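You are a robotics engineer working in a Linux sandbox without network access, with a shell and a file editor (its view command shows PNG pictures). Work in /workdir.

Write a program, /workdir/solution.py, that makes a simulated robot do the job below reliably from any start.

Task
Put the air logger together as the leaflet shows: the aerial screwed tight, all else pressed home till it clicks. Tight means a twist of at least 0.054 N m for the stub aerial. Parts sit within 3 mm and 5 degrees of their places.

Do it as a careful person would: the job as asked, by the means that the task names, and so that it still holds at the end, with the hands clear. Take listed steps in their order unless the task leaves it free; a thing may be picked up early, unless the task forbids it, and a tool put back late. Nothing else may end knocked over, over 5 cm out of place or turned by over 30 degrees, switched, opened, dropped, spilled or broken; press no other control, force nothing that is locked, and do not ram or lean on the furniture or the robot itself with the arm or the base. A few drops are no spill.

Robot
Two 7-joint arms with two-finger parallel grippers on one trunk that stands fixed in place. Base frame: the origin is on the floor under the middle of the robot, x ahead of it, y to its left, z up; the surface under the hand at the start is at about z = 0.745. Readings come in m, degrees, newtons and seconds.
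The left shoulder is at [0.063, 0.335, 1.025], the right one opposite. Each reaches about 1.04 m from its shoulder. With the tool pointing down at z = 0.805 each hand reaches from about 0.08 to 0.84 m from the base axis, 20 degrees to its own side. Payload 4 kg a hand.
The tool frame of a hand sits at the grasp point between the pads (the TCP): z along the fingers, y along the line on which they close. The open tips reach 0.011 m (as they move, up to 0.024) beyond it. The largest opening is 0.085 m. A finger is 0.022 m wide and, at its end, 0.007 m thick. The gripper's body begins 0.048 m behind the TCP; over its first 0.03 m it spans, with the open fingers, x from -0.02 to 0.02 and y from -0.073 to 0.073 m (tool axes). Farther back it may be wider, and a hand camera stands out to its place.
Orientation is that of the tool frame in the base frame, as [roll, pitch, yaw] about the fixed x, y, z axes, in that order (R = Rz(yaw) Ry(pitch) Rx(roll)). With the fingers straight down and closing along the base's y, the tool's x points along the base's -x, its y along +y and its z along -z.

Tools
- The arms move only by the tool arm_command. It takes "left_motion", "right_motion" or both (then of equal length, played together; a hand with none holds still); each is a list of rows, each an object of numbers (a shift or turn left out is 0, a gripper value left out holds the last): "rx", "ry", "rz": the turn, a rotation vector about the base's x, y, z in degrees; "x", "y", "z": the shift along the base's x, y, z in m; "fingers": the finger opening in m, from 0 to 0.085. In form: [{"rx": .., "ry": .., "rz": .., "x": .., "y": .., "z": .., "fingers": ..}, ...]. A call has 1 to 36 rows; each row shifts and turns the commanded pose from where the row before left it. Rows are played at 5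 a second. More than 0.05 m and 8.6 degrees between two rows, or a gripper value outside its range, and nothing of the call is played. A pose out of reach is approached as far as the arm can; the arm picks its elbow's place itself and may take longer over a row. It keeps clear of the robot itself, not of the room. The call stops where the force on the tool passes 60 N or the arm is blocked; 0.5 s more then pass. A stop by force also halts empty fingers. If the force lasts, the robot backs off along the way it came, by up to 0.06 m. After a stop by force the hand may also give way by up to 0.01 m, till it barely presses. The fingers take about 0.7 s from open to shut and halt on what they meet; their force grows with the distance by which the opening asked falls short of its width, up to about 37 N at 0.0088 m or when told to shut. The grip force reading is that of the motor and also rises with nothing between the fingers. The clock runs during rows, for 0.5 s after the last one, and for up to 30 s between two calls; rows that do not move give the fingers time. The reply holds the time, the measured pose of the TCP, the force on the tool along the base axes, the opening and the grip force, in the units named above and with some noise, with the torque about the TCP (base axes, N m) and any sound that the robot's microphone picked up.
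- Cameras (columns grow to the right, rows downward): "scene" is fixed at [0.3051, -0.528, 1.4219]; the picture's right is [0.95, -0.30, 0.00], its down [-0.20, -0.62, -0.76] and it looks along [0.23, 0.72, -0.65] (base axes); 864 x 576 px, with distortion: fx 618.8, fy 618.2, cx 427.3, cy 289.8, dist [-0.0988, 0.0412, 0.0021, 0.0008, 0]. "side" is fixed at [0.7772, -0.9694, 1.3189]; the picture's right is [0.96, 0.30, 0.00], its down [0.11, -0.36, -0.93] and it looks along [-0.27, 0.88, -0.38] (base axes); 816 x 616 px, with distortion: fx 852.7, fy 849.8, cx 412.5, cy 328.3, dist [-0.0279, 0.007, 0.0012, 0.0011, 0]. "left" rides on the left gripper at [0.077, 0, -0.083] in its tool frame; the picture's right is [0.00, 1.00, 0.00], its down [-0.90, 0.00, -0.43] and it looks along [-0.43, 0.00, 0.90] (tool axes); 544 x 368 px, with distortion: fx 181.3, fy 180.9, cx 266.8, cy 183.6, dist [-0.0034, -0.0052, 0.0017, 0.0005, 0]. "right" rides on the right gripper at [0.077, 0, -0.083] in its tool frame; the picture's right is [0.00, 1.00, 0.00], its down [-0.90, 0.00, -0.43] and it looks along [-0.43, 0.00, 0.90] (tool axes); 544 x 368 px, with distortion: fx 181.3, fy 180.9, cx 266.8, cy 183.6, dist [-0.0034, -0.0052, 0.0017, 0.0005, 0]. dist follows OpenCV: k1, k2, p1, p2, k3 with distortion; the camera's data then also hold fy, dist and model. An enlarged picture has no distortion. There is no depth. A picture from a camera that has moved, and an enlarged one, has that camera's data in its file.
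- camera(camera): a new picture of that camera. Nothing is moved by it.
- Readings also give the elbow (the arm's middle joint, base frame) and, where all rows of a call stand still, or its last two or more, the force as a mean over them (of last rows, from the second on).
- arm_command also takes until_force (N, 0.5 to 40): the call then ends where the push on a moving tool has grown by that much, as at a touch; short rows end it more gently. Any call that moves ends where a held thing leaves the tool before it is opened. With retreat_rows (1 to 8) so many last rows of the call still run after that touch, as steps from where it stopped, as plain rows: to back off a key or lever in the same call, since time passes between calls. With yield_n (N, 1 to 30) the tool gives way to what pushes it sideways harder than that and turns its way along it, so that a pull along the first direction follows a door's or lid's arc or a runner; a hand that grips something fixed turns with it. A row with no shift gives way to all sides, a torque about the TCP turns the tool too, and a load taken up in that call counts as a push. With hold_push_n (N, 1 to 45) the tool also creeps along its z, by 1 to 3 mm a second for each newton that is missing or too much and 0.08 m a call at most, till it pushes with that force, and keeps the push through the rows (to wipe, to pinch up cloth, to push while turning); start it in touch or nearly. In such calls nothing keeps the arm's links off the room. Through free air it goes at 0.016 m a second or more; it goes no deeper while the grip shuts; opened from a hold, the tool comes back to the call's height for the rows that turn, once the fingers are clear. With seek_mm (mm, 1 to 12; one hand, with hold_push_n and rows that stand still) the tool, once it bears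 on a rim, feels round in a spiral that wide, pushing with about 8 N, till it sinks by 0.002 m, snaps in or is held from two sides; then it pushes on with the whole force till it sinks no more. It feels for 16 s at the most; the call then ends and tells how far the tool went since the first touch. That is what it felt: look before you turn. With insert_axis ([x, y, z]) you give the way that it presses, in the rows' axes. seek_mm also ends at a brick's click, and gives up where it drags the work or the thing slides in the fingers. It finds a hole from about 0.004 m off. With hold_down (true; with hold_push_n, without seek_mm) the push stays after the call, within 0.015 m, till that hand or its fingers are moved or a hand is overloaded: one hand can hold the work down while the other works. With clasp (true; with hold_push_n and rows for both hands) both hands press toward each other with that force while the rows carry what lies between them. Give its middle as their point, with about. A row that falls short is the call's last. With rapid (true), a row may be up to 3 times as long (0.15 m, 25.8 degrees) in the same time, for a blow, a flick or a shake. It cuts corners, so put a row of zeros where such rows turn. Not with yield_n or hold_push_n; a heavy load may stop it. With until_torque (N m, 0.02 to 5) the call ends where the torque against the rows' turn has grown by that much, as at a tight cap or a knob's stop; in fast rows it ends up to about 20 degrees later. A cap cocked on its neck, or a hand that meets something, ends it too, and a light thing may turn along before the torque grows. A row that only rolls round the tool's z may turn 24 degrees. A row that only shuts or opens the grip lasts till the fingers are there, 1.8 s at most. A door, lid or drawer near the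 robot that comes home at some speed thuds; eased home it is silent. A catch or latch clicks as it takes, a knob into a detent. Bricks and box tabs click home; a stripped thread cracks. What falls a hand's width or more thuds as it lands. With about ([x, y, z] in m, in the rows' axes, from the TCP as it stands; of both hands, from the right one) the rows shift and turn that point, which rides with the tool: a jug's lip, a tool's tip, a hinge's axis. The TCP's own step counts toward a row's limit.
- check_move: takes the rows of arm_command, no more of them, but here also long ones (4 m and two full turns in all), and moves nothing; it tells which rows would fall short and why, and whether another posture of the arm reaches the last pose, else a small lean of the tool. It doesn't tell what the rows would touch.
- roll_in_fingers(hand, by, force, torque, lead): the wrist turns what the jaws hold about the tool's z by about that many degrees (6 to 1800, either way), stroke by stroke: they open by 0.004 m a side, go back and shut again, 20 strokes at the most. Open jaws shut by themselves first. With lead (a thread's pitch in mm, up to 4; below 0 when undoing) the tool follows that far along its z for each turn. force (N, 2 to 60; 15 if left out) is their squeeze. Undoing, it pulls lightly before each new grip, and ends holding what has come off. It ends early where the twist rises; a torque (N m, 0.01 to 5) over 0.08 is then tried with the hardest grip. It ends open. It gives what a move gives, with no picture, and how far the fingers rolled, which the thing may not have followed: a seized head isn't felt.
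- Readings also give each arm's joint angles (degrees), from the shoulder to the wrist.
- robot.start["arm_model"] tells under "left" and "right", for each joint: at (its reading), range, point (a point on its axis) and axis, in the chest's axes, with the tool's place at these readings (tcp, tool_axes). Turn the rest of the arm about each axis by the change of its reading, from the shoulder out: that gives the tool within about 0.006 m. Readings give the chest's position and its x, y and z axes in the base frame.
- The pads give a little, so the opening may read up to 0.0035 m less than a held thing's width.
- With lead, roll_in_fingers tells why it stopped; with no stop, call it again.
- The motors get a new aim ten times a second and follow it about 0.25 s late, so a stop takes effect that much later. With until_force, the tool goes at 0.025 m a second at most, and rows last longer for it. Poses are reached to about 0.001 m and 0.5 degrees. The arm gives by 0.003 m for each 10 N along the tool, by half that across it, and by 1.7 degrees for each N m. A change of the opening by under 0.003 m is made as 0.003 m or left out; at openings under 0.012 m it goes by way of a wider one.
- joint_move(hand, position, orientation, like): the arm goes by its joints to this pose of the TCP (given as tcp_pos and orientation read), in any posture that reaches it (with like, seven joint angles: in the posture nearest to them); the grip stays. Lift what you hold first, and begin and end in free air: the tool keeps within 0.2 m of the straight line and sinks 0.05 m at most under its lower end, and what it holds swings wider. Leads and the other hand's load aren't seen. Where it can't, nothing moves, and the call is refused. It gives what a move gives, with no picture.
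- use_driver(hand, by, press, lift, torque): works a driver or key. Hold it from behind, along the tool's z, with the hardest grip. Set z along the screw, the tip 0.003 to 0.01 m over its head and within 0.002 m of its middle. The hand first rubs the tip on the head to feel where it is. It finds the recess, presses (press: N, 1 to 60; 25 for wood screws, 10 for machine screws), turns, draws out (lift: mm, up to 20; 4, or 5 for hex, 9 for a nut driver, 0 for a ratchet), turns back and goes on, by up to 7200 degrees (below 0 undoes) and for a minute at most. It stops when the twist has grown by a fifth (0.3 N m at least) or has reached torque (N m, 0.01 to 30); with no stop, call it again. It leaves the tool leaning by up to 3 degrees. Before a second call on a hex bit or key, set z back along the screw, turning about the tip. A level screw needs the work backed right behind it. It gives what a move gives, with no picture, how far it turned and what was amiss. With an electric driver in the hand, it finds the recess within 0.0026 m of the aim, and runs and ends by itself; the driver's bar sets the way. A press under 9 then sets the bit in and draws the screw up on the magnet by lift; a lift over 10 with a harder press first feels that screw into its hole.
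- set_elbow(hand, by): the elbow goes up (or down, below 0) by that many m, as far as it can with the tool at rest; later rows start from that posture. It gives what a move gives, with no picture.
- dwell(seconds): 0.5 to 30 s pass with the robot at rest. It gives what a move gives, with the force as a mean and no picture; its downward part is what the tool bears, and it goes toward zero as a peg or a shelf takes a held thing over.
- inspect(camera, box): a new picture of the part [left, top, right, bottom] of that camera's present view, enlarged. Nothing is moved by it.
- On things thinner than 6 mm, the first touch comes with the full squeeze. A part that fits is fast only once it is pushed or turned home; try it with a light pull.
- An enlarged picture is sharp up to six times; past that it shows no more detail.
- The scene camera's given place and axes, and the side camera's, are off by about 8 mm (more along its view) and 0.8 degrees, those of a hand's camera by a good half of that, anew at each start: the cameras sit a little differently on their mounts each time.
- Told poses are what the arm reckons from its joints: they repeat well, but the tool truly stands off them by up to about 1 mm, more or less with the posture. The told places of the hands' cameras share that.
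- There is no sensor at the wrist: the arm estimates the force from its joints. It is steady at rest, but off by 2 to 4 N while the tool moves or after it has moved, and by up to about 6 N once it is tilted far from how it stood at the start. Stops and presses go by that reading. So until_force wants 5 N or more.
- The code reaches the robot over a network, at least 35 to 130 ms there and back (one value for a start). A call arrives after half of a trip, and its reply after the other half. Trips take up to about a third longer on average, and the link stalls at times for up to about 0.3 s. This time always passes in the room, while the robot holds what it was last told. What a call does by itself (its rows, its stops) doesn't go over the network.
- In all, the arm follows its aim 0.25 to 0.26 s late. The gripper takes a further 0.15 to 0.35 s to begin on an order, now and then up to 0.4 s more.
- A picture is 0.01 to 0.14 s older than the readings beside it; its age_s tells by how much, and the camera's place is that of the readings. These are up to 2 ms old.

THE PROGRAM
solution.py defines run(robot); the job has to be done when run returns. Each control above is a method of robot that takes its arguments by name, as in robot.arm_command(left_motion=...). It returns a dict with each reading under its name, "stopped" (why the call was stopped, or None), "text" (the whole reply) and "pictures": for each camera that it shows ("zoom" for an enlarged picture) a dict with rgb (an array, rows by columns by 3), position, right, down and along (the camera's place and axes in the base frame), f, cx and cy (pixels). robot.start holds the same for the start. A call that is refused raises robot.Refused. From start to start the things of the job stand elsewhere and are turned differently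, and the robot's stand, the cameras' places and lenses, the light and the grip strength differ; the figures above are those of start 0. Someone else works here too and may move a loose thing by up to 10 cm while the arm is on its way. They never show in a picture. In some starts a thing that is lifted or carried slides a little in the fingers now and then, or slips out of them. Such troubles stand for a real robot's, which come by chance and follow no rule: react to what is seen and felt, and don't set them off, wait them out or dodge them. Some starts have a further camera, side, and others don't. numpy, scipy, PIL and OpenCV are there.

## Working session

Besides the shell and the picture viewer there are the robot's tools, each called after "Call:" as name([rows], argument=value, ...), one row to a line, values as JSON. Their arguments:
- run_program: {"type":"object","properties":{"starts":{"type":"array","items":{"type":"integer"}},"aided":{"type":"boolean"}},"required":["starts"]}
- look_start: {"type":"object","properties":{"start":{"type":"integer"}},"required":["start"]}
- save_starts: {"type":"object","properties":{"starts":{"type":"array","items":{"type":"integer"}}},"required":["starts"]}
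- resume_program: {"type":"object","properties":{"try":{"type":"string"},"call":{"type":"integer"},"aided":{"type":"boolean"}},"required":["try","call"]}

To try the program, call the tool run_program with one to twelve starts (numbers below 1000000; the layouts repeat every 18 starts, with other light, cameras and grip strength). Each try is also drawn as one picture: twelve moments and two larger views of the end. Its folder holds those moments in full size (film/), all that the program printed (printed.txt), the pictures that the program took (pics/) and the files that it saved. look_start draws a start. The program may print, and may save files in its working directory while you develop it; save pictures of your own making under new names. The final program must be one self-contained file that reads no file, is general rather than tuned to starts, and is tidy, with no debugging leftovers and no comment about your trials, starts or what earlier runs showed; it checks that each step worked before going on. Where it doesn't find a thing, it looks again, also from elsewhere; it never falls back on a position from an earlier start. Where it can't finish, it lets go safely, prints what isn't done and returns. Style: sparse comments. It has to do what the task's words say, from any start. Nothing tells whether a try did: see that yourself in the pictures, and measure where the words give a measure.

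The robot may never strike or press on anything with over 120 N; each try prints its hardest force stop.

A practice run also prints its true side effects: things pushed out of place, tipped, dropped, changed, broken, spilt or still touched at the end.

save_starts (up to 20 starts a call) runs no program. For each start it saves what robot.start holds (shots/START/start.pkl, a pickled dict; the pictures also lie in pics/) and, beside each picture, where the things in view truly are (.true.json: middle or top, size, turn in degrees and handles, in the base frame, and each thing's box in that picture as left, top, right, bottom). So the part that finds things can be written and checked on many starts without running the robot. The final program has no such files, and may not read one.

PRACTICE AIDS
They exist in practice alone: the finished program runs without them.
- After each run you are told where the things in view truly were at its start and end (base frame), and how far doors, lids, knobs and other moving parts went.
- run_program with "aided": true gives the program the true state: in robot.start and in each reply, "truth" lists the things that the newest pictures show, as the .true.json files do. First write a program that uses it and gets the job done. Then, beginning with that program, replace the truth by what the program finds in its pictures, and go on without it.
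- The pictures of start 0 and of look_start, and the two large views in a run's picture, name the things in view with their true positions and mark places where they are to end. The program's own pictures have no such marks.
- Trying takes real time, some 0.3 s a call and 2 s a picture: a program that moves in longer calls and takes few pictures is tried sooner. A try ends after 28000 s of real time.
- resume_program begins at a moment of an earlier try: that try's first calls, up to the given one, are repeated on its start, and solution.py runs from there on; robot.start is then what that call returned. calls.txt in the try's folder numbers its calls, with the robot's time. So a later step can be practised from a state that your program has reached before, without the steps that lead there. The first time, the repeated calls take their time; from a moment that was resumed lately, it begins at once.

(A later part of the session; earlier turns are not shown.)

```bash
cd /workdir; cat src/a_shapes.py src/b_models.py
```

```text
"""Assembles the air logger. Lengths are in mm and angles in degrees."""
import math
from dataclasses import dataclass
from functools import cached_property, lru_cache

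import cv2
import numpy as np
from scipy.optimize import least_squares
from scipy.spatial import ConvexHull
from scipy.spatial.transform import Rotation

TABLE = 745.0


# ---------------------------------------------------------------- poses

def turn(vector):
    return cv2.Rodrigues(np.radians(np.asarray(vector, float)))[0]


def pose(x=0.0, y=0.0, z=0.0, rx=0.0, ry=0.0, rz=0.0):
    T = np.eye(4)
    T[:3, :3] = turn([rx, ry, rz])
    T[:3, 3] = x, y, z
    return T


def placed(position, rotation):
    """A pose from the robot's own units."""
    T = pose(*1000 * np.array(position))
    T[:3, :3] = rotation.as_matrix()
    return T


def twist(T):
    return np.r_[T[:3, 3], Rotation.from_matrix(T[:3, :3]).as_rotvec(degrees=True)]


def inverse(T):
    return np.linalg.inv(T)


def apply(T, points):
    return np.asarray(points, float) @ T[:3, :3].T + T[:3, 3]


def heading(vector):
    return math.degrees(math.atan2(vector[1], vector[0]))


def wrap(angle):
    return (angle + 180.0) % 360.0 - 180.0


def tilt(T):
    return math.degrees(math.acos(np.clip(T[2, 2], -1.0, 1.0)))


def resting(T, height=0.0):
    """The level pose on the bench under this one."""
    return pose(*T[:2, 3], TABLE + height, rz=heading(T[:, 0]))


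def grounded(shape, T):
    """The pose raised or lowered till the shape just touches the bench."""
    return pose(z=TABLE - apply(T, shape.points)[:, 2].min()) @ T


def spun(T, point, vector):
    """The pose turned about one of its points."""
    pivot = apply(T, point)
    return pose(*pivot, *vector) @ pose(*-pivot) @ T


def norm(vector):
    return float(np.linalg.norm(vector))


# ---------------------------------------------------------------- shapes

# A tint is the mix of red, green and blue that is higher inside an edge than outside.
ANY = (0.0, 0.0, 0.0)
LIGHT = (0.33, 0.34, 0.33)
DARK = (-0.33, -0.34, -0.33)
YELLOW = (0.4, 0.4, -0.8)
BLUE = (-0.7, 0.0, 0.7)
RED = (0.8, -0.4, -0.4)
TEAL = (-0.8, 0.4, 0.4)
GREEN = (-0.6, 0.8, -0.2)
ORANGE = (0.7, 0.0, -0.7)
GOLD = (0.8, -0.3, -0.5)
ON_BOARD = (0.2, -0.9, 0.0)
IN_RIM = (-0.2, 0.9, 0.0)


def circle(radius, x=0.0, count=48):
    angles = np.linspace(0, 2 * np.pi, count, endpoint=False)
    return np.c_[x + radius * np.cos(angles), radius * np.sin(angles)]


def oblong(length, width, x=0.0, corner=0.0):
    angles = np.radians(np.linspace(0, 90, 5) if corner else [45.0])
    arcs = []
    for quarter, (sx, sy) in enumerate([(1, 1), (-1, 1), (-1, -1), (1, -1)]):
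        a = angles + quarter * np.pi / 2
        middle = [x + sx * (length / 2 - corner), sy * (width / 2 - corner)]
        arcs.append(middle + corner * np.c_[np.cos(a), np.sin(a)])
    return np.vstack(arcs)


def level(curve, z):
    return np.c_[curve, np.full(len(curve), z)]


def prism(curve, low, high):
    return np.vstack([level(curve, low), level(curve, high)])


def lathe(profile, x=0.0):
    return np.vstack([level(circle(radius, x), z) for radius, z in profile])


def rounded_box(length, width, height, radius):
    layers = []
    for a in np.radians([0, 22.5, 45, 67.5, 90]):
        inset, rise = radius * (1 - math.cos(a)), radius * (1 - math.sin(a))
        curve = oblong(length - 2 * inset, width - 2 * inset, 0, max(radius - inset, 0.01))
        layers += [level(curve, rise), level(curve, height - rise)]
    return np.vstack(layers)


def resample(ring, lengths, step):
    """Evenly spaced points and directions on a closed polygon."""
    ends = np.cumsum(lengths)
    at = (np.arange(max(8, int(ends[-1] / step))) + 0.5)
    at *= ends[-1] / len(at)
    side = np.searchsorted(ends, at)
    along = (np.roll(ring, -1, axis=0) - ring)[side]
    points = ring[side] + along * (1 - (ends[side] - at) / lengths[side])[:, None]
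    return points, along / np.linalg.norm(along, axis=1)[:, None]


class Solid:
    """A convex body: it shows its silhouette if it has a tint, and hides what is behind it."""

    def __init__(self, points, tint=None):
        hull = ConvexHull(points)
        self.points = np.asarray(points, float)[hull.vertices]
        self.planes = np.unique(hull.equations.round(4), axis=0)
        self.tint = tint

    def moved(self, shift):
        return Solid(self.points + shift, self.tint)

    def distance(self, points):
        return (points @ self.planes[:, :3].T + self.planes[:, 3]).max(axis=1)

    def edge(self, eye, step):
        rays = self.points - eye
        ahead = rays.mean(axis=0) / norm(rays.mean(axis=0))
        right = np.cross(ahead, np.eye(3)[np.argmin(abs(ahead))])
        right /= norm(right)
        depth = rays @ ahead
        flat = rays @ np.c_[right, np.cross(right, ahead)] * (depth.mean() / depth)[:, None]
        order = cv2.convexHull(flat.astype(np.float32), returnPoints=False)[:, 0]
        lengths = np.linalg.norm(np.roll(flat[order], -1, axis=0) - flat[order], axis=1)
        return resample(self.points[order], lengths + 1e-9, step)

    def hides(self, points, eye, margin):
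        depth = points @ self.planes[:, :3].T + self.planes[:, 3] - margin
        slope = (eye - points) @ self.planes[:, :3].T
        crossing = -depth / np.where(abs(slope) < 1e-9, 1e-9, slope)
        enter = np.where(slope < 0, crossing, 0.0).max(axis=1)
        leave = np.where(slope >= 0, crossing, 1.0).min(axis=1)
        return enter < leave


class Line:
    """A level curve; for a wall, its height is `facing` where its outside looks at the eye."""

    def __init__(self, curve, z, tint, facing=None):
        self.curve, self.z, self.tint = curve, z, tint
        self.facing = z if facing is None else facing

    def moved(self, shift):
        return Line(self.curve + shift[:2], self.z + shift[2], self.tint, self.facing + shift[2])

    def edge(self, eye, step):
        lengths = np.linalg.norm(np.roll(self.curve, -1, axis=0) - self.curve, axis=1)
        points, along = resample(self.curve, lengths, step)
        outward = along[:, ::-1] * [1, -1]
        faces = ((eye[:2] - points) * outward).sum(axis=1) > 0
        return np.c_[points, np.where(faces, self.facing, self.z)], level(along, 0.0)


class Shape:
    def __init__(self, *pieces):
        self.pieces = pieces
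        self.solids = [p for p in pieces if isinstance(p, Solid)]
        self.edges = [p for p in pieces if p.tint is not None]
        self.points = np.vstack([s.points for s in self.solids])
        self.low, self.high = self.points.min(axis=0), self.points.max(axis=0)
        self.middle = (self.low + self.high) / 2
        self.radius = float(np.linalg.norm(self.points - self.middle, axis=1).max())

    def moved(self, shift):
        return [piece.moved(np.array(shift)) for piece in self.pieces]

    def distance(self, points):
        return np.min([s.distance(points) for s in self.solids], axis=0)

    @cached_property
    def skin(self):
        """Points spread over the surface."""
        ticks = [np.linspace(a, b, 2 + int((b - a) / 4)) for a, b in zip(self.low, self.high)]
        grid = np.stack(np.meshgrid(*ticks), axis=-1).reshape(-1, 3)
        return grid[abs(self.distance(grid) + 0.5) < 2.0]

    def hides(self, points, eye, margin):
        return np.any([s.hides(points, eye, margin) for s in self.solids], axis=0)

    def outline(self, eye, step):
        """Points, directions, tints and piece numbers of the edges that the eye sees."""
        found = [piece.edge(eye, step) for piece in self.edges]
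        points, along = (np.vstack(column) for column in zip(*found))
        piece = np.repeat(np.arange(len(found)), [len(p) for p, _ in found])
        tints = np.array([edge.tint for edge in self.edges])[piece]
        seen = ~self.hides(points, eye, -0.08)
        return points[seen], along[seen], tints[seen], piece[seen]
# ---------------------------------------------------------------- the kit

@dataclass(eq=False)
class Part:
    name: str
    shape: Shape
    period: float           # the turn after which it looks the same; 0 if round
    seat: tuple = None      # where its foot ends up on the base
    width: float = 0.0      # between the fingers
    tips: float = 0.0       # height of the fingertips over its foot
    entry: float = 0.0      # height over the seat at which it can first touch
    inside: float = 0.0     # height over the seat below which it has surely entered
    rim: np.ndarray = None  # outside of its socket


def socket(outside, inside, chamfer, x):
    pads = [Line(oblong(1.56, 5.2, x + 3 * k), BOARD, GOLD) for k in (-1.5, -0.5, 0.5, 1.5)]
    return [Line(outside, RIM, ON_BOARD, BOARD), Line(inside, BOARD, IN_RIM, RIM - chamfer), *pads]


def box_socket(length, width, x):
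    return socket(oblong(length + 4.6, width + 4.6, x), oblong(length + 0.4, width + 0.4, x), 0.5, x)


BOARD, SEAT, RIM = 7.0, 7.6, 10.5
BASE = Part("base", Shape(
    Solid(prism(oblong(180, 58, 0, 4), 0, 5)), Line(oblong(164, 50, 0, 3), BOARD, GREEN),
    *box_socket(26, 42, -55), *box_socket(36, 36, -18), *box_socket(32, 26, 22),
    *socket(circle(11, 53), circle(8.75, 53), 0, 53),
    Solid(lathe([(2.8, BOARD), (2.8, 39.1), (1.8, 40.1)], -78), ANY),
    Solid(lathe([(3, BOARD), (3, 44), (2, 45)], 72), ANY),
    Solid(prism(oblong(11.8, 11.8, 72), BOARD, 14.3), ANY)), 360)
BATTERY = Part("battery", Shape(Solid(rounded_box(26, 41.9, 16.85, 2), YELLOW)),
               180, (-55, 0, SEAT), 42, 7, 3, 2.4, oblong(30.6, 46.6, -55))
DUST = Part("dust sensor", Shape(
    Solid(rounded_box(35.85, 35.85, 16.1, 0.9), BLUE), Line(circle(11), 16.1, ORANGE)),
    90, (-18, 0, SEAT), 36, 7, 3, 2.4, oblong(40.6, 40.6, -18))
DISPLAY = Part("display", Shape(
    Solid(rounded_box(32, 26, 21.3, 0.9), RED), Solid(prism(oblong(30, 23.9), 21.3, 23.2), ANY)),
    180, (22, 0, SEAT), 26, 8, 3, 2.4, oblong(36.6, 30.6, 22))
GAS = Part("gas sensor", Shape(
    Solid(lathe([(7.9, 0), (8.5, 0.6), (8.5, 6)]), ORANGE), Line(circle(8.2), 6, BLUE),
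    Solid(lathe([(8.2, 6), (8.2, 13.5), (6.5, 18.1)]), ANY),
    Line(circle(6.5), 18.1, ANY), Line(circle(5.5), 18.1, ANY)),
    0, (53, 0, SEAT), 16.4, 7, 3, 2.4, circle(11, 53))
COVER = Part("cover", Shape(
    Solid(prism(oblong(180.1, 58.1, 0, 4.1), 0, 28), LIGHT),
    Line(circle(3.85, -78), 28, DARK), Line(circle(10.25, -18), 28, DARK),
    Line(circle(4, 72), 28, DARK), Line(oblong(27.8, 21.7, 22, 1.2), 28, DARK),
    *[Line(oblong(1.5, 19.3, 51 + 4 * k, 0.6), 28, DARK) for k in (-1.5, -0.5, 0.5, 1.5)]),
    360, (0, 0, 6), 58, 8, 40, 4.5)
CAP = Part("inlet cap", Shape(
    Solid(lathe([(13.45, 6), (13.45, 14.7), (12, 16.1)]), TEAL), Line(circle(12), 16.1, ANY),
    Solid(lathe([(9, 0), (10, 1), (10, 6)]), ANY), Line(circle(9), 0, ANY)), 0, (-18, 0, 28.4), 27, 7.5, 6, 4)
KNOB = Part("menu knob", Shape(Solid(lathe([(9.95, 0), (9.95, 14.3), (9.4, 15.5)]), DARK)),
            0, (72, 0, 35), 19.6, 4, 11, 6)
AERIAL = Part("aerial", Shape(
    Solid(lathe([(6.9, 0), (6.9, 12)]), ANY),
    Solid(lathe([(6.2, 12), (6.2, 30.5), (4, 75.5), (2.5, 77.8)]), DARK)),
    0, (-78, 0, 35), 12.4, 14, 6, 4.6)
HOLDER = Part("aerial holder", Shape(
    Solid(prism(oblong(50, 50), 0, 4)), Line(oblong(49.4, 49.4, 0, 1), 4.7, LIGHT),
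    Solid(prism(circle(2.5), 4, 14))), 90)
PERCHED = Shape(*HOLDER.shape.pieces, *AERIAL.shape.moved((0, 0, 6)))

MODULES = [BATTERY, DUST, DISPLAY, GAS]
STEPS = MODULES + [COVER, CAP, KNOB, AERIAL]


@lru_cache(None)
def logger(fitted):
    """The base with these parts on it."""
    pieces = list(BASE.shape.pieces)
    for part in fitted:
        pieces += part.shape.moved(part.seat)
        if part.rim is not None:
            pieces.append(Solid(prism(part.rim, BOARD, RIM)))
    return Shape(*pieces)


# ---------------------------------------------------------------- the hand, in its tool frame

def fingertip(opening):
    """How far the tips reach beyond the TCP; the fingers swing on parallel links."""
    return math.sqrt(57.15 ** 2 - (opening / 2 - 5.5) ** 2) - 32.85


def block(x, y, z):
    return np.array([(a, b, c) for a in x for b in y for c in z], float)


PALM = [Solid(block((-38, 38), (-38, 38), (-62, -140))),
        Solid(block((-66, -30), (-24, 24), (-62, -115))),
        Solid(block((40, 102), (-24, 24), (-92, -190))),
        Solid(np.vstack([block([88], (-24, 24), [-60]), block((58, 102), (-24, 24), [-80])]))]


@lru_cache(None)
def hand_shape(opening, palm=True):
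    tip, inner = fingertip(opening), opening / 2
    pad = np.vstack([block((-11, 11), (inner, inner + 7.5), [tip]),
                     block((-11, 11), (inner, inner + 8.5), [tip - 38])])
    finger = np.vstack([block((-9, 9), (inner + 7, inner + 10), [tip - 8]),
                        block((-13.5, 13.5), (inner + 7, inner + 16), [tip - 28]),
                        block((-13.5, 13.5), (inner + 2, inner + 31), [tip - 48])])
    links = np.vstack([block((-19.5, 19.5), (inner + 1, inner + 24), [tip - 38]),
                       block((-19.5, 19.5), (inner - 2, inner + 31), [tip - 52]),
                       block((-19.5, 19.5), (8, 64 + opening / 10), (-62, -92))])
    sides = [Solid(p * [1, side, 1]) for p in (pad, finger, links) for side in (1, -1)]
    return Shape(*sides, *(PALM if palm else PALM[:2]))


def pointing(position, yaw, lean=0.0):
    """Fingers down, the camera standing out toward `yaw`; a lean lifts the camera."""
    T = pose(*position, rz=yaw) @ pose(ry=-lean)
    return T @ np.diag([1.0, -1.0, -1.0, 1.0])
```

```bash
cd /workdir; cat src/c_fit.py src/d_arm.py
```

```text
# ---------------------------------------------------------------- fitting shapes to pictures

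class View:
    """An enlarged picture, its camera's pose and the things that block it."""

    def __init__(self, picture, camera, blockers=()):
        self.rgb = cv2.GaussianBlur(picture["rgb"].astype(np.float32), (0, 0), 0.9)
        self.f, self.centre = picture["f"], np.array([picture["cx"], picture["cy"]])
        self.size = np.array(self.rgb.shape[1::-1])
        self.camera, self.blockers = camera, list(blockers)
        grain = np.median(abs(self.rgb[:, 2:] - self.rgb[:, :-2])) / 2
        self.floor = 0.6 + 3.0 * grain

    def project(self, points):
        local = apply(inverse(self.camera), points)
        depth = np.maximum(local[..., 2:], 1e-3)
        return local[..., :2] / depth * self.f + self.centre, local

    def within(self, pixels, margin=0):
        return ((pixels >= margin) & (pixels <= self.size - 1 - margin)).all(axis=-1)

    def sample(self, image, pixels):
        pixels = np.clip(pixels, -1e4, 1e4).astype(np.float32)
        return cv2.remap(image, pixels[..., 0], pixels[..., 1], cv2.INTER_LINEAR,
                         borderMode=cv2.BORDER_REPLICATE)

    def scale(self, point):
        """Millimetres per pixel at a point."""
        return max(self.project(point)[1][2], 30.0) / self.f

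    def blocked(self, points, margin=1.0):
        hidden = np.zeros(len(points), bool)
        for shape, T in self.blockers:
            back = inverse(T)
            hidden |= shape.hides(apply(back, points), apply(back, self.camera[:3, 3]), margin)
        return hidden

    def outline(self, shape, T, spacing=5.0):
        """Visible edge points in the room, their inward picture normals, tints and pieces."""
        step = spacing * self.scale(apply(T, shape.middle))
        points, along, tints, piece = shape.outline(apply(inverse(T), self.camera[:3, 3]), step)
        points, along = apply(T, points), along @ T[:3, :3].T
        pixels = self.project(points)[0]
        tangent = self.project(points + 0.1 * along)[0] - pixels
        normals = tangent[:, ::-1] * [1, -1] / (np.linalg.norm(tangent, axis=1)[:, None] + 1e-9)
        keep = self.within(pixels, 3)
        keep[keep] = ~self.blocked(points[keep])
        return points[keep], normals[keep], tints[keep], piece[keep]

    def edges(self, pixels, normals, tints, reach):
        """Offsets and strengths of the edge peaks along each normal."""
        steps = np.arange(-reach - 2, reach + 3)
        colour = self.sample(self.rgb, pixels[:, None] + steps[:, None] * normals[:, None])
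        change = (colour[:, 2:] - colour[:, :-2]) / 2
        signal = np.where(tints.any(axis=1)[:, None], np.einsum("nsc,nc->ns", change, tints),
                          np.linalg.norm(change, axis=2) / 1.7)
        before, here, after = signal[:, :-2], signal[:, 1:-1], signal[:, 2:]
        peak = (here > before) & (here >= after) & (here > self.floor)
        shift = (after - before) / (2 * np.maximum(2 * here - before - after, 1e-6))
        return steps[2:-2] + np.where(peak, shift, 0.0), np.where(peak, here, 0.0)


@dataclass
class Fit:
    T: np.ndarray
    score: float
    spread: np.ndarray = None


FREE = 1e3
RESTING = (FREE, FREE, 0.005, 0.005, 0.005, 5.0)
LOOSE = (FREE, FREE, FREE, 8.0, 8.0, 8.0)


def refine(shape, views, T, sigma=RESTING, frame=None, reaches=(3.0, 1.5, 0.7, 0.4)):
    """Moves a shape onto its edges. `sigma` is how far it may go in `frame`, per axis."""
    if frame is None:
        frame = pose(*apply(T, shape.middle))
    rest, prior = inverse(frame) @ T, np.diag(1 / np.square(sigma))
    shift, score = np.zeros(6), 0.0
    for reach in reaches:
        moved, pivot = frame @ pose(*shift) @ rest, frame @ pose(*shift[:3])
        seen = [edge_rows(shape, view, moved, pivot, reach) for view in views]
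        seen = [rows for rows in seen if rows is not None]
        if not seen:
            return Fit(T, 0.0)
        step = np.zeros(6)
        for narrowing in (1.0, 0.7, 0.5, 0.35, 0.25):
            normal, pull, hits = prior.copy(), -prior @ shift, []
            for slopes, offsets, strengths, span, floor, scale in seen:
                width = max(span * narrowing, 0.8)
                gaps = offsets - (slopes @ step)[:, None]
                best = np.argmax(np.sqrt(strengths) / (1 + (gaps / width) ** 2), axis=1)
                pick = np.arange(len(best)), best
                weight = strengths[pick] / (strengths[pick] + 3 * floor)
                weight /= (1 + (gaps[pick] / width) ** 2) ** 2
                weight *= 250 / max(len(best), 40)
                normal += slopes.T @ (slopes * weight[:, None])
                pull += slopes.T @ (weight * offsets[pick])
                near = abs(gaps) < max(1.2, 0.2 / scale)
                hits.append((near & (strengths > 1.5 * floor)).any(axis=1))
            step = np.linalg.solve(normal + 1e-3 * np.eye(6), pull)
        shift += step
        hits = np.concatenate(hits)
        score = hits.sum() / max(len(hits), 25)
    return Fit(frame @ pose(*shift) @ rest, float(score), np.linalg.inv(normal))


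def edge_rows(shape, view, T, frame, reach):
    points, normals, tints, _ = view.outline(shape, T)
    if len(points) < 6:
        return None
    pixels, local = view.project(points)
    scale = view.scale(points.mean(axis=0))
    span = int(np.clip(reach / scale, 2, 40))
    offsets, strengths = view.edges(pixels, normals, tints, span)
    slope = np.c_[normals, -(normals * local[:, :2]).sum(axis=1) / local[:, 2]]
    slope = slope * view.f / local[:, 2:] @ view.camera[:3, :3].T @ frame[:3, :3]
    lever = np.radians(apply(inverse(frame), points))
    return np.c_[slope, np.cross(lever, slope)], offsets, strengths, span, view.floor, scale


class Sweep:
    """A picture's blurred edges, against which a shape is tried in many places at once."""

    def __init__(self, view, point, step):
        cell = step / view.scale(point)
        self.view, self.shrink, self.fields = view, min(1.0, 1.5 / cell), {}
        small = cv2.resize(view.rgb, None, fx=self.shrink, fy=self.shrink, interpolation=cv2.INTER_AREA)
        small = cv2.GaussianBlur(small, (0, 0), max(0.6 * cell * self.shrink, 0.5))
        self.dy, self.dx = np.gradient(small, axis=(0, 1))

    def scores(self, shape, T, shifts):
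        view, total = self.view, np.zeros(len(shifts))
        length = 2 * np.pi * shape.radius / view.scale(apply(T, shape.middle))
        points, normals, tints, _ = view.outline(shape, T, max(3.0, length / 70))
        if len(points) < 12:
            return total
        pixels = view.project(points[:, None] + shifts)[0]
        inside, pixels = view.within(pixels), (pixels + 0.5) * self.shrink - 0.5
        for tint in set(map(tuple, tints)):
            if tint not in self.fields:
                self.fields[tint] = edge_field(self.dx, self.dy, np.array(tint), 1.5 + view.floor)
            rows = (tints == tint).all(axis=1)
            nx, ny = normals[rows].T
            want = np.c_[nx, ny] if any(tint) else np.c_[nx * nx - ny * ny, 2 * nx * ny]
            agree = np.einsum("nsc,nc->ns", view.sample(self.fields[tint], pixels[rows]), want)
            total += (np.maximum(agree, 0) ** 2 * inside[rows]).sum(axis=0)
        return total / len(points)


def search(shape, views, poses, radius, step, heights=(0.0,), keep=4):
    """Slides each trial pose over the bench and returns the best matching ones."""
    sweeps = [Sweep(view, apply(poses[0], shape.middle), step) for view in views]
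    ticks = np.arange(-int(radius / step), int(radius / step) + 1) * step
    shifts = np.array([(x, y, z) for x in ticks for y in ticks for z in heights
                       if math.hypot(x, y) <= radius])
    found = []
    for T in poses:
        total = np.mean([sweep.scores(shape, T, shifts) for sweep in sweeps], axis=0)
        for _ in range(math.ceil(keep / len(poses))):
            best = int(np.argmax(total))
            found.append(Fit(pose(*shifts[best]) @ T, total[best]))
            total[np.linalg.norm(shifts - shifts[best], axis=1) < 2.5 * step] = 0
    return sorted(found, key=lambda fit: -fit.score)[:keep]


def edge_field(dx, dy, tint, floor):
    """Edge directions, of unit length where the edge is strong; doubled angles if untinted."""
    if tint.any():
        field = np.dstack([dx @ tint, dy @ tint])
        return (field / np.hypot(np.linalg.norm(field, axis=2), floor)[..., None]).astype(np.float32)
    field = np.dstack([(dx * dx - dy * dy).mean(axis=2), (2 * dx * dy).mean(axis=2)])
    return (field / ((dx * dx + dy * dy).mean(axis=2) + floor ** 2)[..., None]).astype(np.float32)
# ---------------------------------------------------------------- one arm

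class Trouble(Exception):
    """A step went wrong and may be tried again."""


class Slipped(Trouble):
    """The part is no longer in the hand or on its seat."""


class Blocked(Trouble):
    """A move could not be begun."""


def camera_pose(picture):
    axes = np.array([picture["right"], picture["down"], picture["along"]]).T
    return placed(picture["position"], Rotation.from_matrix(axes))


class Arm:
    LINK_RADIUS = 50.0
    LEAST_BEND = 25.0
    SWINGS = (20, 35, 5, 50, -10, 65)

    def __init__(self, robot, hand):
        self.robot, self.hand, self.side = robot, hand, 1 if hand == "left" else -1
        start, model = robot.start, robot.start["arm_model"][hand]
        chest = placed(start["chest position"], Rotation.from_matrix(np.array(start["chest axes"]).T))
        self.zero, self.range = np.array(model["at"]), np.array(model["range"])
        self.points = apply(chest, 1000 * np.array(model["point"]))
        self.axes = np.array(model["axis"]) @ chest[:3, :3].T
        self.home = chest @ placed(model["tcp"], Rotation.from_matrix(np.array(model["tool_axes"]).T))
        self.shoulder, self.wrist = self.points[1], apply(inverse(self.home), self.points[5])
        self.stretch = norm(self.chain([0, 0, 0, self.LEAST_BEND, 0, 0, 0])[1][5] - self.shoulder)
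        self.read(start)
        self.aim = self.tool
        self.lens = start["pictures"][hand]
        self.mount = inverse(self.tool) @ camera_pose(self.lens)
        self.calibrated = False
        self.held, self.hold, self.heard, self.reply = None, None, "", start

    def read(self, reply):
        angles = Rotation.from_euler("xyz", reply[self.hand + "_orientation"], degrees=True)
        self.tool = placed(reply[self.hand + "_tcp_pos"], angles)
        self.joints = np.array(reply[self.hand + "_joint angles"])
        self.opening = 1000 * reply[self.hand + "_opening"]

    def call(self, control, **arguments):
        """Returns why the call stopped early, if it did."""
        try:
            reply = getattr(self.robot, control)(**arguments)
        except self.robot.Refused as refusal:
            raise Blocked(f"the robot refused a move ({refusal})") from None
        self.read(reply)
        self.heard += " " + str(reply.get("heard") or "")
        self.reply = reply
        if any("out of reach" in key for key in reply) and norm(twist(inverse(self.tool) @ self.aim)) > 8:
            self.aim = self.tool
            raise Trouble("the arm fell short")
        if reply["stopped"]:
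            self.aim = self.tool
            if "left the tool" in reply["stopped"]:
                self.held = None
                raise Slipped("it slipped out of the fingers")
        return reply["stopped"]

    def play(self, rows, **options):
        for first in range(0, len(rows), 36):
            stopped = self.call("arm_command", **{self.hand + "_motion": rows[first:first + 36]},
                                **options)
            if stopped:
                return stopped
        return None

    def move(self, goal, step=25.0, opening=None, rest=1, **options):
        """Goes straight to a pose; returns why it stopped early, if it did."""
        shift = goal[:3, 3] - self.aim[:3, 3]
        spin = twist(goal @ inverse(self.aim))[3:]
        count = max(1, math.ceil(norm(shift) / step), math.ceil(norm(spin) / 7))
        row = dict(zip(("x", "y", "z", "rx", "ry", "rz"), (np.r_[shift / 1000, spin] / count).tolist()))
        if opening is not None:
            row["fingers"] = min(opening, 85) / 1000
        start, self.aim = self.aim, goal
        stopped = self.play([row] * count + [{}] * rest, **options)
        if stopped and "row's line" in stopped:
            along = shift / norm(shift)
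            self.aim = pose(*along * (along @ (self.tool - start)[:3, 3])) @ start
        return stopped

    def go(self, goal, **options):
        if self.move(goal, **options):
            raise Trouble("the hand met something")

    def fingers(self, opening):
        self.play([{"fingers": min(opening, 85) / 1000}])

    def settle(self, goal):
        """Goes to a pose and trims away what the joints leave of the sideways error."""
        self.go(goal, step=12)
        for _ in range(3):
            error = (goal - self.tool)[:2, 3]
            if norm(error) < 0.35:
                break
            self.go(pose(*0.8 * np.clip(error, -1, 1)) @ self.aim)

    def lower(self, depth, force, step=3.0):
        """Goes straight down; True if the push grew by that force on the way."""
        return bool(self.move(pose(z=-depth) @ self.aim, step, until_force=force))

    def burden(self):
        return [(self.held.shape, self.tool @ self.hold)] if self.held else []

    def at(self, T):
        return norm(twist(inverse(self.tool) @ self.drawn_in(T))) < 5

    # ---- postures

    def chain(self, joints):
        """The tool's pose and each joint's point and axis."""
        T, points, axes = np.eye(4), [], []
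        for point, axis, angle in zip(self.points, self.axes, np.asarray(joints) - self.zero):
            points.append(apply(T, point))
            axes.append(T[:3, :3] @ axis)
            link = pose(0, 0, 0, *axis * angle)
            link[:3, 3] = point - link[:3, :3] @ point
            T = T @ link
        return T @ self.home, np.array(points), np.array(axes)

    def solve(self, goal, swing):
        """Joint angles for a pose, with the elbow swung out of its upright plane."""
        outward = heading(apply(goal, self.wrist) - self.shoulder)
        roll = wrap(outward - heading(goal[:, 0]))
        joints = np.array([-self.side * outward, 35, swing, 90, 0, 55, self.side * roll])
        for _ in range(40):
            T, points, axes = self.chain(joints)
            error = np.r_[goal[:3, 3] - T[:3, 3], 5 * twist(goal @ inverse(T))[3:]]
            if norm(error) < 0.2:
                return wrap(joints)
            slopes = np.c_[np.radians(np.cross(axes, T[:3, 3] - points)), 5 * axes].T
            slopes[:, 2] = 0
            step = np.linalg.solve(slopes.T @ slopes + 0.01 * np.eye(7), slopes.T @ error)
            joints = joints + step * min(1.0, 15 / abs(step).max())
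        return None

    def postures(self, goal, now, play):
        """Postures for a pose that keep the shoulder's winding and leave the joints some play."""
        for swing in self.SWINGS:
            joints = self.solve(goal, swing)
            if joints is None:
                continue
            if abs(joints[4]) > 90:
                joints = wrap(joints * [1, 1, 1, 1, 1, -1, 1] + [0, 0, 0, 0, 180, 0, 180])
            mirrored = wrap(joints * [1, -1, 1, 1, 1, 1, 1] + [180, 0, 180, 0, 0, 0, 0])
            for option in (joints, mirrored):
                spare = np.minimum(option - self.range[:, 0], self.range[:, 1] - option)
                change = option - now
                if spare[:6].min() > 6 and spare[6] > play and abs(change[0] + change[2]) < 150 \
                        and max(abs(change[0]), abs(change[2])) < 150:
                    yield option

    def short_by(self, T):
        return norm(apply(T, self.wrist) - self.shoulder) - self.stretch

    def drawn_in(self, T):
        """The nearest pose at that height that is in reach."""
        outward = np.r_[T[:2, 3] - self.shoulder[:2], 0]
        while self.short_by(T) > 0:
            T = pose(*-3 * outward / norm(outward)) @ T
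        return T

    def bulk(self, T):
        """Corner points of the hand and its load."""
        points = hand_shape(round(self.opening)).points
        if self.held:
            points = np.vstack([points, apply(self.hold, self.held.shape.points)])
        return apply(T, points)

    def sweep(self, start, end, count=15):
        """The chain at even steps of a move by joints."""
        return [self.chain(start + share * (end - start)) for share in np.linspace(0, 1, count)]

    def overstep(self, start, end, room):
        """How far a move by joints leaves the free room."""
        worst, lowest = [], []
        for T, points, _ in self.sweep(start, end):
            links = abs(points[2:, 1]).max() + self.LINK_RADIUS - room.side
            worst.append(max(room.overstep(self.bulk(T)), links, 0.0))
            lowest.append(self.bulk(T)[:, 2].min())
        sinks = min(room.top, lowest[0] - 15, lowest[-1] - 15) - min(lowest)
        return max(max(worst) - worst[0], worst[-1], sinks)

    def route(self, goal, room, play=12):
        """Poses and postures that lead to a goal, by the room's middle if the direct way is too wide."""
        if self.at(goal):
            return []
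        goal, routes = self.drawn_in(goal), []
        leaving, arriving = (self.drawn_in(room.inward(T)) for T in (self.tool, goal))
        for stops in ([goal], [leaving, goal], [arriving, goal], [leaving, arriving, goal]):
            legs, now, worst = [], self.joints, 0.0
            for T in stops:
                best = None
                for joints in self.postures(T, now, play if T is goal else 3):
                    over = self.overstep(now, joints, room)
                    if best is None or over < best[0] - 2:
                        best = over, joints
                    if over < 1:
                        break
                if best is None:
                    break
                worst, now = max(worst, best[0]), best[1]
                legs.append((T, now))
            else:
                routes.append((worst + 2 * len(legs), legs))
                if worst < 1:
                    break
        if not routes:
            raise Blocked("no posture reaches there")
        return min(routes, key=lambda route: route[0])[1]

    def travel(self, goal, room, play=12):
        for T, joints in self.route(goal, room, play):
            angles = Rotation.from_matrix(T[:3, :3]).as_euler("xyz", degrees=True)
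            if self.call("joint_move", hand=self.hand, position=(T[:3, 3] / 1000).tolist(),
                         orientation=angles.tolist(), like=joints.tolist()):
                raise Trouble("the arm met something")
            self.aim = T

    # ---- the hand's camera

    def look(self, points=None, others=()):
        """An enlarged picture that holds these points, or the whole view."""
        height, width = self.lens["rgb"].shape[:2]
        size = np.array([width, height])
        camera, middle, share = self.tool @ self.mount, size / 2, 1.0
        if points is not None:
            local = apply(inverse(camera), points)
            pixels = local[:, :2] / np.maximum(local[:, 2:], 10) * self.lens["f"]
            pixels = np.clip(pixels + [self.lens["cx"], self.lens["cy"]], 0, size)
            middle = (pixels.min(axis=0) + pixels.max(axis=0)) / 2
            share = np.clip((np.ptp(pixels, axis=0) / size).max(), 1 / 5.9, 1.0)
        half = size * share / 2
        middle = np.clip(middle, half, size - half)
        box = np.r_[middle - half, middle + half].round().astype(int).tolist()
        reply = self.robot.inspect(camera=self.hand, box=box)
        picture = reply["pictures"]["zoom"]
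        self.heard += " " + str(reply.get("heard") or "")
        hand = hand_shape(round(self.opening), palm=False), self.tool
        return View(picture, camera, [hand, *others])


@dataclass
class Room:
    """The space that is taken to be free: over the things, and little farther out than they are."""
    side: float = 465.0
    far: float = 560.0
    top: float = TABLE + 95

    def overstep(self, points):
        ahead = points[:, 0] - 0.6 * (points[:, 2] - TABLE)
        return max(abs(points[:, 1]).max() - self.side, ahead.max() - self.far)

    def inward(self, T):
        x, y, z = T[:3, 3]
        limit = self.side - 150
        return pose(min(x, self.far - 40) - x, np.clip(y, -limit, limit) - y,
                    max(z, TABLE + 190) - z) @ T
```

```bash
cd /workdir; cat src/e_find.py src/f_bench.py
```

```text
# ---------------------------------------------------------------- finding things on the bench

CELL = 2.0
GRID = level(np.mgrid[120:880:CELL, -340:600:CELL].reshape(2, -1).T, TABLE + 12).reshape(380, -1, 3)


class Chart:
    """A whole picture laid flat on the bench, its colours taken relative to the bench's."""

    def __init__(self, view):
        pixels, local = view.project(GRID)
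        rgb = view.sample(view.rgb, pixels)
        coarse = GRID[::4, ::4]
        hidden = view.blocked(coarse.reshape(-1, 3), 3).reshape(coarse.shape[:2]).astype(np.uint8)
        hidden = cv2.resize(hidden, GRID.shape[1::-1], interpolation=cv2.INTER_NEAREST)
        self.seen = view.within(pixels) & (local[..., 2] > 0) & (hidden == 0)
        bench = cv2.medianBlur(rgb.astype(np.uint8), 75)
        red, green, blue = np.log((rgb + 10) / (bench + 10.0)).transpose(2, 0, 1)
        self.light = (red + green + blue) / 3
        a, b = (red - blue) / 2 ** 0.5, (2 * green - red - blue) / 6 ** 0.5
        self.hue, self.vivid = np.degrees(np.arctan2(b, a)), np.hypot(a, b)

    def coloured(self, hue, spread, full):
        return np.minimum(self.vivid / full, 1) * np.exp(-(wrap(self.hue - hue) / spread) ** 2)

    def plain(self, full):
        return np.clip(self.light / full - 2 * self.vivid, 0, 1)

    def likeness(self, part):
        if part is GAS:
            blurred = cv2.GaussianBlur(self.light, (0, 0), 4)
            speckled = np.minimum(abs(self.light - blurred) / 0.15, 1)
            return 0.3 * speckled * (self.vivid < 0.3) + self.coloured(-14, 16, 0.2)
        if part in (COVER, HOLDER):
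            return self.plain(0.3)
        if part in (KNOB, AERIAL):
            return self.plain(-0.7)
        return self.coloured(*{BASE: (122, 25, 0.25), BATTERY: (22, 14, 0.9), DUST: (180, 14, 0.5),
                               DISPLAY: (-36, 18, 0.3), CAP: (151, 14, 0.45)}[part])


def stencil(length, width, yaw):
    """Mean inside a footprint, less the mean of a band round it."""
    half = int((length / 2 + 22) / CELL)
    x, y = (np.mgrid[-half:half + 1, -half:half + 1].T @ turn([0, 0, yaw])[:2, :2]).T * CELL
    outside = np.maximum(abs(x) - length / 2, abs(y) - width / 2)
    inner, band = outside < 0, (outside > 6) & (outside < 18)
    return (inner / inner.sum() - 1.5 * band / band.sum()).astype(np.float32)


def candidates(shape, colours, charts, taken, count):
    """Spots and turns where the colours of these parts show in several charts, the best first."""
    length, width = sorted((shape.high - shape.low)[:2], reverse=True)
    yaws = np.arange(0, 180, 10) if length > 2 * width else [0]
    maps = [(np.max([chart.likeness(part) for part in colours], axis=0) * chart.seen)
            .astype(np.float32) for chart in charts]
    seen = np.array([chart.seen for chart in charts])
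    scores = []
    for yaw in yaws:
        kernel = stencil(length, width, yaw)
        logs = np.log(np.maximum([cv2.filter2D(m, -1, kernel) for m in maps], 0) + 0.02)
        scores.append(np.exp((logs * seen).sum(axis=0) / np.maximum(seen.sum(axis=0), 1)) - 0.02)
    best = np.max(scores, axis=0) * np.minimum(seen.sum(axis=0) / 2, 1) ** 3
    for other, T in taken:
        local = apply(inverse(T), GRID)
        best[((local > other.low - 6) & (local < other.high + 6))[..., :2].all(axis=2)] = 0
    found = []
    for _ in range(count):
        cell = np.unravel_index(np.argmax(best), best.shape)
        if best[cell] < 0.02:
            break
        found.append((GRID[cell][:2], yaws[np.argmax([score[cell] for score in scores])], best[cell]))
        best[np.linalg.norm(GRID - GRID[cell], axis=2) < max(width * 0.7, 20)] = 0
    return found


def match(shape, view, guess, yaws, radius, sigma):
    """The best fit within a radius of a guess, turned by one of these angles."""
    trials = [spun(guess, shape.middle, (0, 0, yaw)) for yaw in yaws]
    fits = [refine(shape, [view], found.T, sigma) for found in search(shape, [view], trials, radius, 1.5)]
    return max(fits, key=lambda fit: fit.score)


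def turns(shape, period, within=180):
    """Trial turns, finer for larger things."""
    step = min(10.0, 200 / shape.radius)
    half = min(period / 2, within)
    return np.arange(-half, half + 0.1, step) if period else [0.0]


def stances(part):
    """The ways in which a part can lie, each with the turn after which it looks the same."""
    ways = [(pose(), part.period)]
    if part is not COVER:
        ways.append((pose(ry=90), 360))
    if part not in (COVER, AERIAL):
        ways.append((pose(ry=180), part.period))
    if part.period == 180:
        ways.append((pose(rx=90), 360))
    return ways


def match_fallen(part, views, xy, radius, heights):
    """The best fit for a part that may lie any way up, also on other things."""
    shape, fits = part.shape, []
    step = 2.0 if shape.radius < 20 else 3.0
    lean = min(15.0, 600 / shape.radius)
    wobbles = [lean * np.array([x, y, z / 2]) for x in range(-2, 3) for y in range(-2, 3) for z in (-1, 0, 1)]
    for stance, period in stances(part):
        trials = [grounded(shape, pose(*xy, rz=yaw) @ stance @ pose(*-shape.middle))
                  for yaw in turns(shape, period)[::2]]
        for rough in search(shape, views, trials, radius, step, heights, keep=3):
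            leaning = [spun(rough.T, shape.middle, wobble) for wobble in wobbles]
            near = search(shape, views, leaning, 1.5 * step, step, (-5, 0, 5), keep=3)
            fits += [refine(shape, views, found.T, LOOSE, reaches=(4, 3, 1.5, 0.7, 0.4))
                     for found in [rough] + near]
    fits = [fit for fit in fits if apply(fit.T, shape.points)[:, 2].min() > TABLE - 3]
    trace("fallen", *[(round(f.score, 2), round(tilt(f.T))) for f in sorted(fits, key=lambda fit: -fit.score)[:8]])
    return max(fits, key=lambda fit: fit.score - tilt(fit.T) / 4000, default=Fit(pose(), 0.0))
# ---------------------------------------------------------------- knowing where things are

HOVER = TABLE + 150
LOOKOUTS = [(380, 250), (570, 250), (570, 0), (380, 0)]
SURE, LIKELY, FAINT = 0.68, 0.55, 0.42
FALL = 45.0
ROUGH = (FREE, FREE, 2.0, 0.3, 0.3, 5.0)


def around(shape, T, margin):
    low, high = shape.low - [margin, margin, 0], shape.high + [margin, margin, 0]
    return apply(T, block(*zip(low, high)))


class Bench:
    """The arms, and what their cameras have shown of the things on the bench."""

    def __init__(self, robot):
        self.arms = [Arm(robot, "left"), Arm(robot, "right")]
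        self.arm, self.room = None, Room()
        self.spots, self.fitted, self.ground = {}, (), []
        self.fallen, self.stance = {}, None

    def shape(self, part):
        return logger(self.fitted) if part is BASE else part.shape

    def things(self, but=None):
        return [(self.shape(part), T) for part, T in self.spots.items() if part is not but]

    def note(self, part, T):
        self.spots[part] = T
        points = apply(T, self.shape(part).points)
        self.ground.append(T[:2, 3])
        self.room.far = max(self.room.far, points[:, 0].max() + 30)
        self.room.side = max(self.room.side, abs(points[:, 1]).max() + 45)

    def forget(self, *parts):
        for part in parts:
            T = self.spots.pop(part, None)
            if part is AERIAL and T is not None and T[2, 3] > TABLE + 4:
                self.spots.pop(HOLDER, None)

    def use(self, arm):
        """Parks the other arm."""
        if arm is not self.arm:
            for other in self.arms:
                if other is not arm:
                    self.rise(other)
                    other.travel(pointing((240, 390 * other.side, 1060), 0), self.room)
            self.arm = arm

    def rise(self, arm, height=HOVER):
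        lift = height - arm.tool[2, 3]
        if lift > 4:
            arm.go(arm.drawn_in(pose(z=lift) @ arm.aim), step=35, rest=0)

    def look(self, part, T, margin, others=()):
        """A picture of a thing, with all else that may hide it."""
        arm, points = self.arm, around(self.shape(part), T, margin)
        if arm.tool[2, 3] < TABLE + 100:
            local = apply(inverse(arm.tool), points)
            local[:, 0] = np.maximum(local[:, 0], min(-30, local[:, 0].max() - 135))
            points = apply(arm.tool, local)
        return arm.look(points, [*self.things(but=part), *arm.burden(), *others])

    def survey(self):
        """Finds all things whose place is not known."""
        for part, xy in self.fallen.items():
            if part in self.missing() and xy is not None:
                self.examine(part, xy)
                self.fallen[part] = None
        for again, (yaw, shift) in enumerate(((0, 0), (-25, -45), (25, 35))):
            if not self.missing():
                return
            self.rise(self.arm)
            lookouts = [pointing((x + shift, y - shift / 2, TABLE + 295), yaw) for x, y in LOOKOUTS]
            charts = []
            for lookout in lookouts:
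                self.arm.travel(lookout, self.room)
                charts.append(Chart(self.arm.look(None, self.arm.burden())))
            for part in self.missing():
                if part is AERIAL and HOLDER not in self.spots:
                    self.discover(HOLDER, charts, lookouts)
                if part not in self.spots and part not in self.fallen:
                    self.discover(part, charts, lookouts)
                if BASE in self.spots:
                    self.calibrate()
            for part in self.missing():
                if BASE in self.spots and (again or part in self.fallen):
                    spots = [xy for xy, _, _ in candidates(part.shape, [part], charts, self.things(BASE), 2)]
                    spots += [apply(self.spots[BASE], (x, 0, 0))[:2] for x in (-50, 50) if again == 1]
                    any(self.examine(part, xy) for xy in spots)
        if self.missing():
            raise Trouble("not found: " + ", ".join(part.name for part in self.missing()))

    def missing(self):
        return [part for part in (BASE, COVER, AERIAL, BATTERY, DUST, CAP, DISPLAY, KNOB, GAS)
                if part not in (*self.spots, *self.fitted, self.arm.held)]

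    def examine(self, part, xy):
        """Looks from three sides for a part that may have fallen near a spot."""
        arm, shape, views = self.arm, part.shape, []
        self.rise(arm)
        space = apply(pose(*xy, TABLE + 20), circle(FALL + shape.radius) @ np.eye(2, 3))
        for yaw in heading(xy - arm.shoulder[:2]) + np.array([-115, 0, 115]):
            arm.travel(pointing((*xy, HOVER + 15), yaw) @ pose(x=35), self.room, play=3)
            views.append(arm.look(space))
        near = any(other.distance(apply(inverse(T), [[*xy, TABLE + 3]])) < FALL + shape.radius
                   for other, T in self.things())
        fit = match_fallen(part, views, xy, FALL, range(0, 48, 7) if near else (0,))
        trace("examine", part.name, xy, round(fit.score, 2), twist(fit.T), "tilt %.0f" % tilt(fit.T), dev_true(part, fit.T))
        if fit.score < LIKELY + 0.05:
            return False
        T = fit.T
        if not part.period:
            T = T @ pose(rz=heading(T[2]))
        if tilt(T) < 6 and T[2, 3] < TABLE + (8 if part is AERIAL else 2):
            T = refine(shape, views, resting(T, 6 * (T[2, 3] > TABLE + 3))).T
        elif apply(T, shape.points)[:, 2].min() < TABLE + 1.5:
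            T = grounded(shape, T)
        self.note(part, T)
        return True

    def discover(self, part, charts, lookouts):
        shape, colours = self.shape(part), [part]
        if part is BASE:
            colours = [COVER] if COVER in self.fitted else [BASE, *self.fitted]
        spots = candidates(shape, colours, charts, self.things(), 4)
        if part is HOLDER:
            shape = PERCHED
        yaws = turns(shape, part.period)
        if part.period == 360:
            yaws = turns(shape, 360, within=12)
            yaws = np.r_[yaws, yaws + 180]
        for xy, yaw, _ in spots:
            guess = pose(*xy, TABLE, rz=yaw)
            for lookout in sorted(lookouts, key=lambda T: self.remoteness(T, xy))[:2]:
                self.arm.travel(lookout, self.room)
                view = self.arm.look(around(shape, guess, 28), self.things() + self.arm.burden())
                fit = match(shape, view, guess, yaws, 25, RESTING if self.arm.calibrated else ROUGH)
                trace("discover", part.name, xy, round(fit.score, 2), twist(fit.T))
                if fit.score > SURE:
                    self.note(part, fit.T)
                    if part is HOLDER:
                        self.note(AERIAL, fit.T @ pose(z=6))
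                    return
                if fit.score < 0.45:
                    break

    def recheck(self, part, radius, others=()):
        """Measures a thing again from where the hand is; forgets it if it has gone."""
        T, shape = self.spots[part], self.shape(part)
        view = self.look(part, T, radius + 4, others)
        fit = refine(shape, [view], T)
        if fit.score < SURE + 0.1 or norm((fit.T - T)[:3, 3]) > 2:
            yaws = turns(shape, part.period if tilt(T) < 20 else 360, 12)
            other = match(shape, view, T, yaws, radius, RESTING)
            fit = max(fit, other, key=lambda fit: fit.score)
        trace("recheck", part.name, round(fit.score, 2), twist(fit.T), twist(inverse(T) @ fit.T)[[0, 1, 5]], dev_true(part, fit.T))
        if fit.score < (FAINT if norm((fit.T - T)[:3, 3]) < 1.5 else LIKELY):
            self.forget(part)
            raise Trouble(f"the {part.name} is not where it was")
        self.note(part, fit.T)
        return fit.T

    def remoteness(self, lookout, xy):
        here = self.arm.at(lookout)
        return norm(xy - lookout[:2, 3]) - 70 * here

    def calibrate(self):
        """Finds how the camera sits on the hand, from views of the base from four sides."""
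        arm, shape = self.arm, self.shape(BASE)
        for _ in range(0 if arm.calibrated else 3):
            middle = self.spots[BASE][:3, 3]
            outward, seen = heading(middle - arm.shoulder), []
            self.rise(arm)
            for yaw, height in ((-120, 215), (-40, 145), (40, 215), (120, 145)):
                arm.travel(pointing((*middle[:2], TABLE + height), outward + yaw), self.room, play=3)
                view = self.look(BASE, self.spots[BASE], 22)
                fit = match(shape, view, self.spots[BASE], [-2, 0, 2], 18, ROUGH)
                fit = refine(shape, [view], fit.T, (FREE, FREE, 8, 1.5, 1.5, 5))
                trace("calib view", round(fit.score, 2), twist(fit.T))
                if fit.score > LIKELY:
                    seen.append((view.camera, fit))
            if len(seen) < 4:
                continue
            correction, T, misfit = hand_eye(seen, shape.middle)
            trace("calib", twist(correction), twist(T), misfit)
            if misfit < 1.0:
                arm.mount, arm.calibrated = arm.mount @ correction, True
                self.note(BASE, resting(T))
                return
        if not arm.calibrated:
            self.forget(BASE)
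            raise Trouble("the hand's camera could not be calibrated")


def hand_eye(seen, middle):
    """The camera's correction and the thing's pose that agree best with all the views."""
    centre = pose(*middle)
    start = resting(seen[0][1].T)
    slack = np.diag(np.square([0.3, 0.3, 0.4, 0.06, 0.06, 0.1]))
    weights = [np.linalg.inv(np.linalg.cholesky(fit.spread + slack)) for _, fit in seen]

    def gaps(x):
        T = start @ pose(*x[6:]) @ centre
        shown = [camera @ pose(*x[:6]) @ inverse(camera) @ fit.T @ centre for camera, fit in seen]
        return [np.r_[S[:3, 3] - T[:3, 3], twist(S @ inverse(T))[3:]] for S in shown]

    def errors(x):
        priors = x / [6, 6, 6, 0.6, 0.6, 0.6, FREE, FREE, 0.1, 0.05, 0.05, FREE]
        return np.concatenate([priors, *(w @ gap for w, gap in zip(weights, gaps(x)))])

    x = least_squares(errors, np.zeros(12)).x
    return pose(*x[:6]), start @ pose(*x[6:]), max(norm(gap[:2]) for gap in gaps(x))
```

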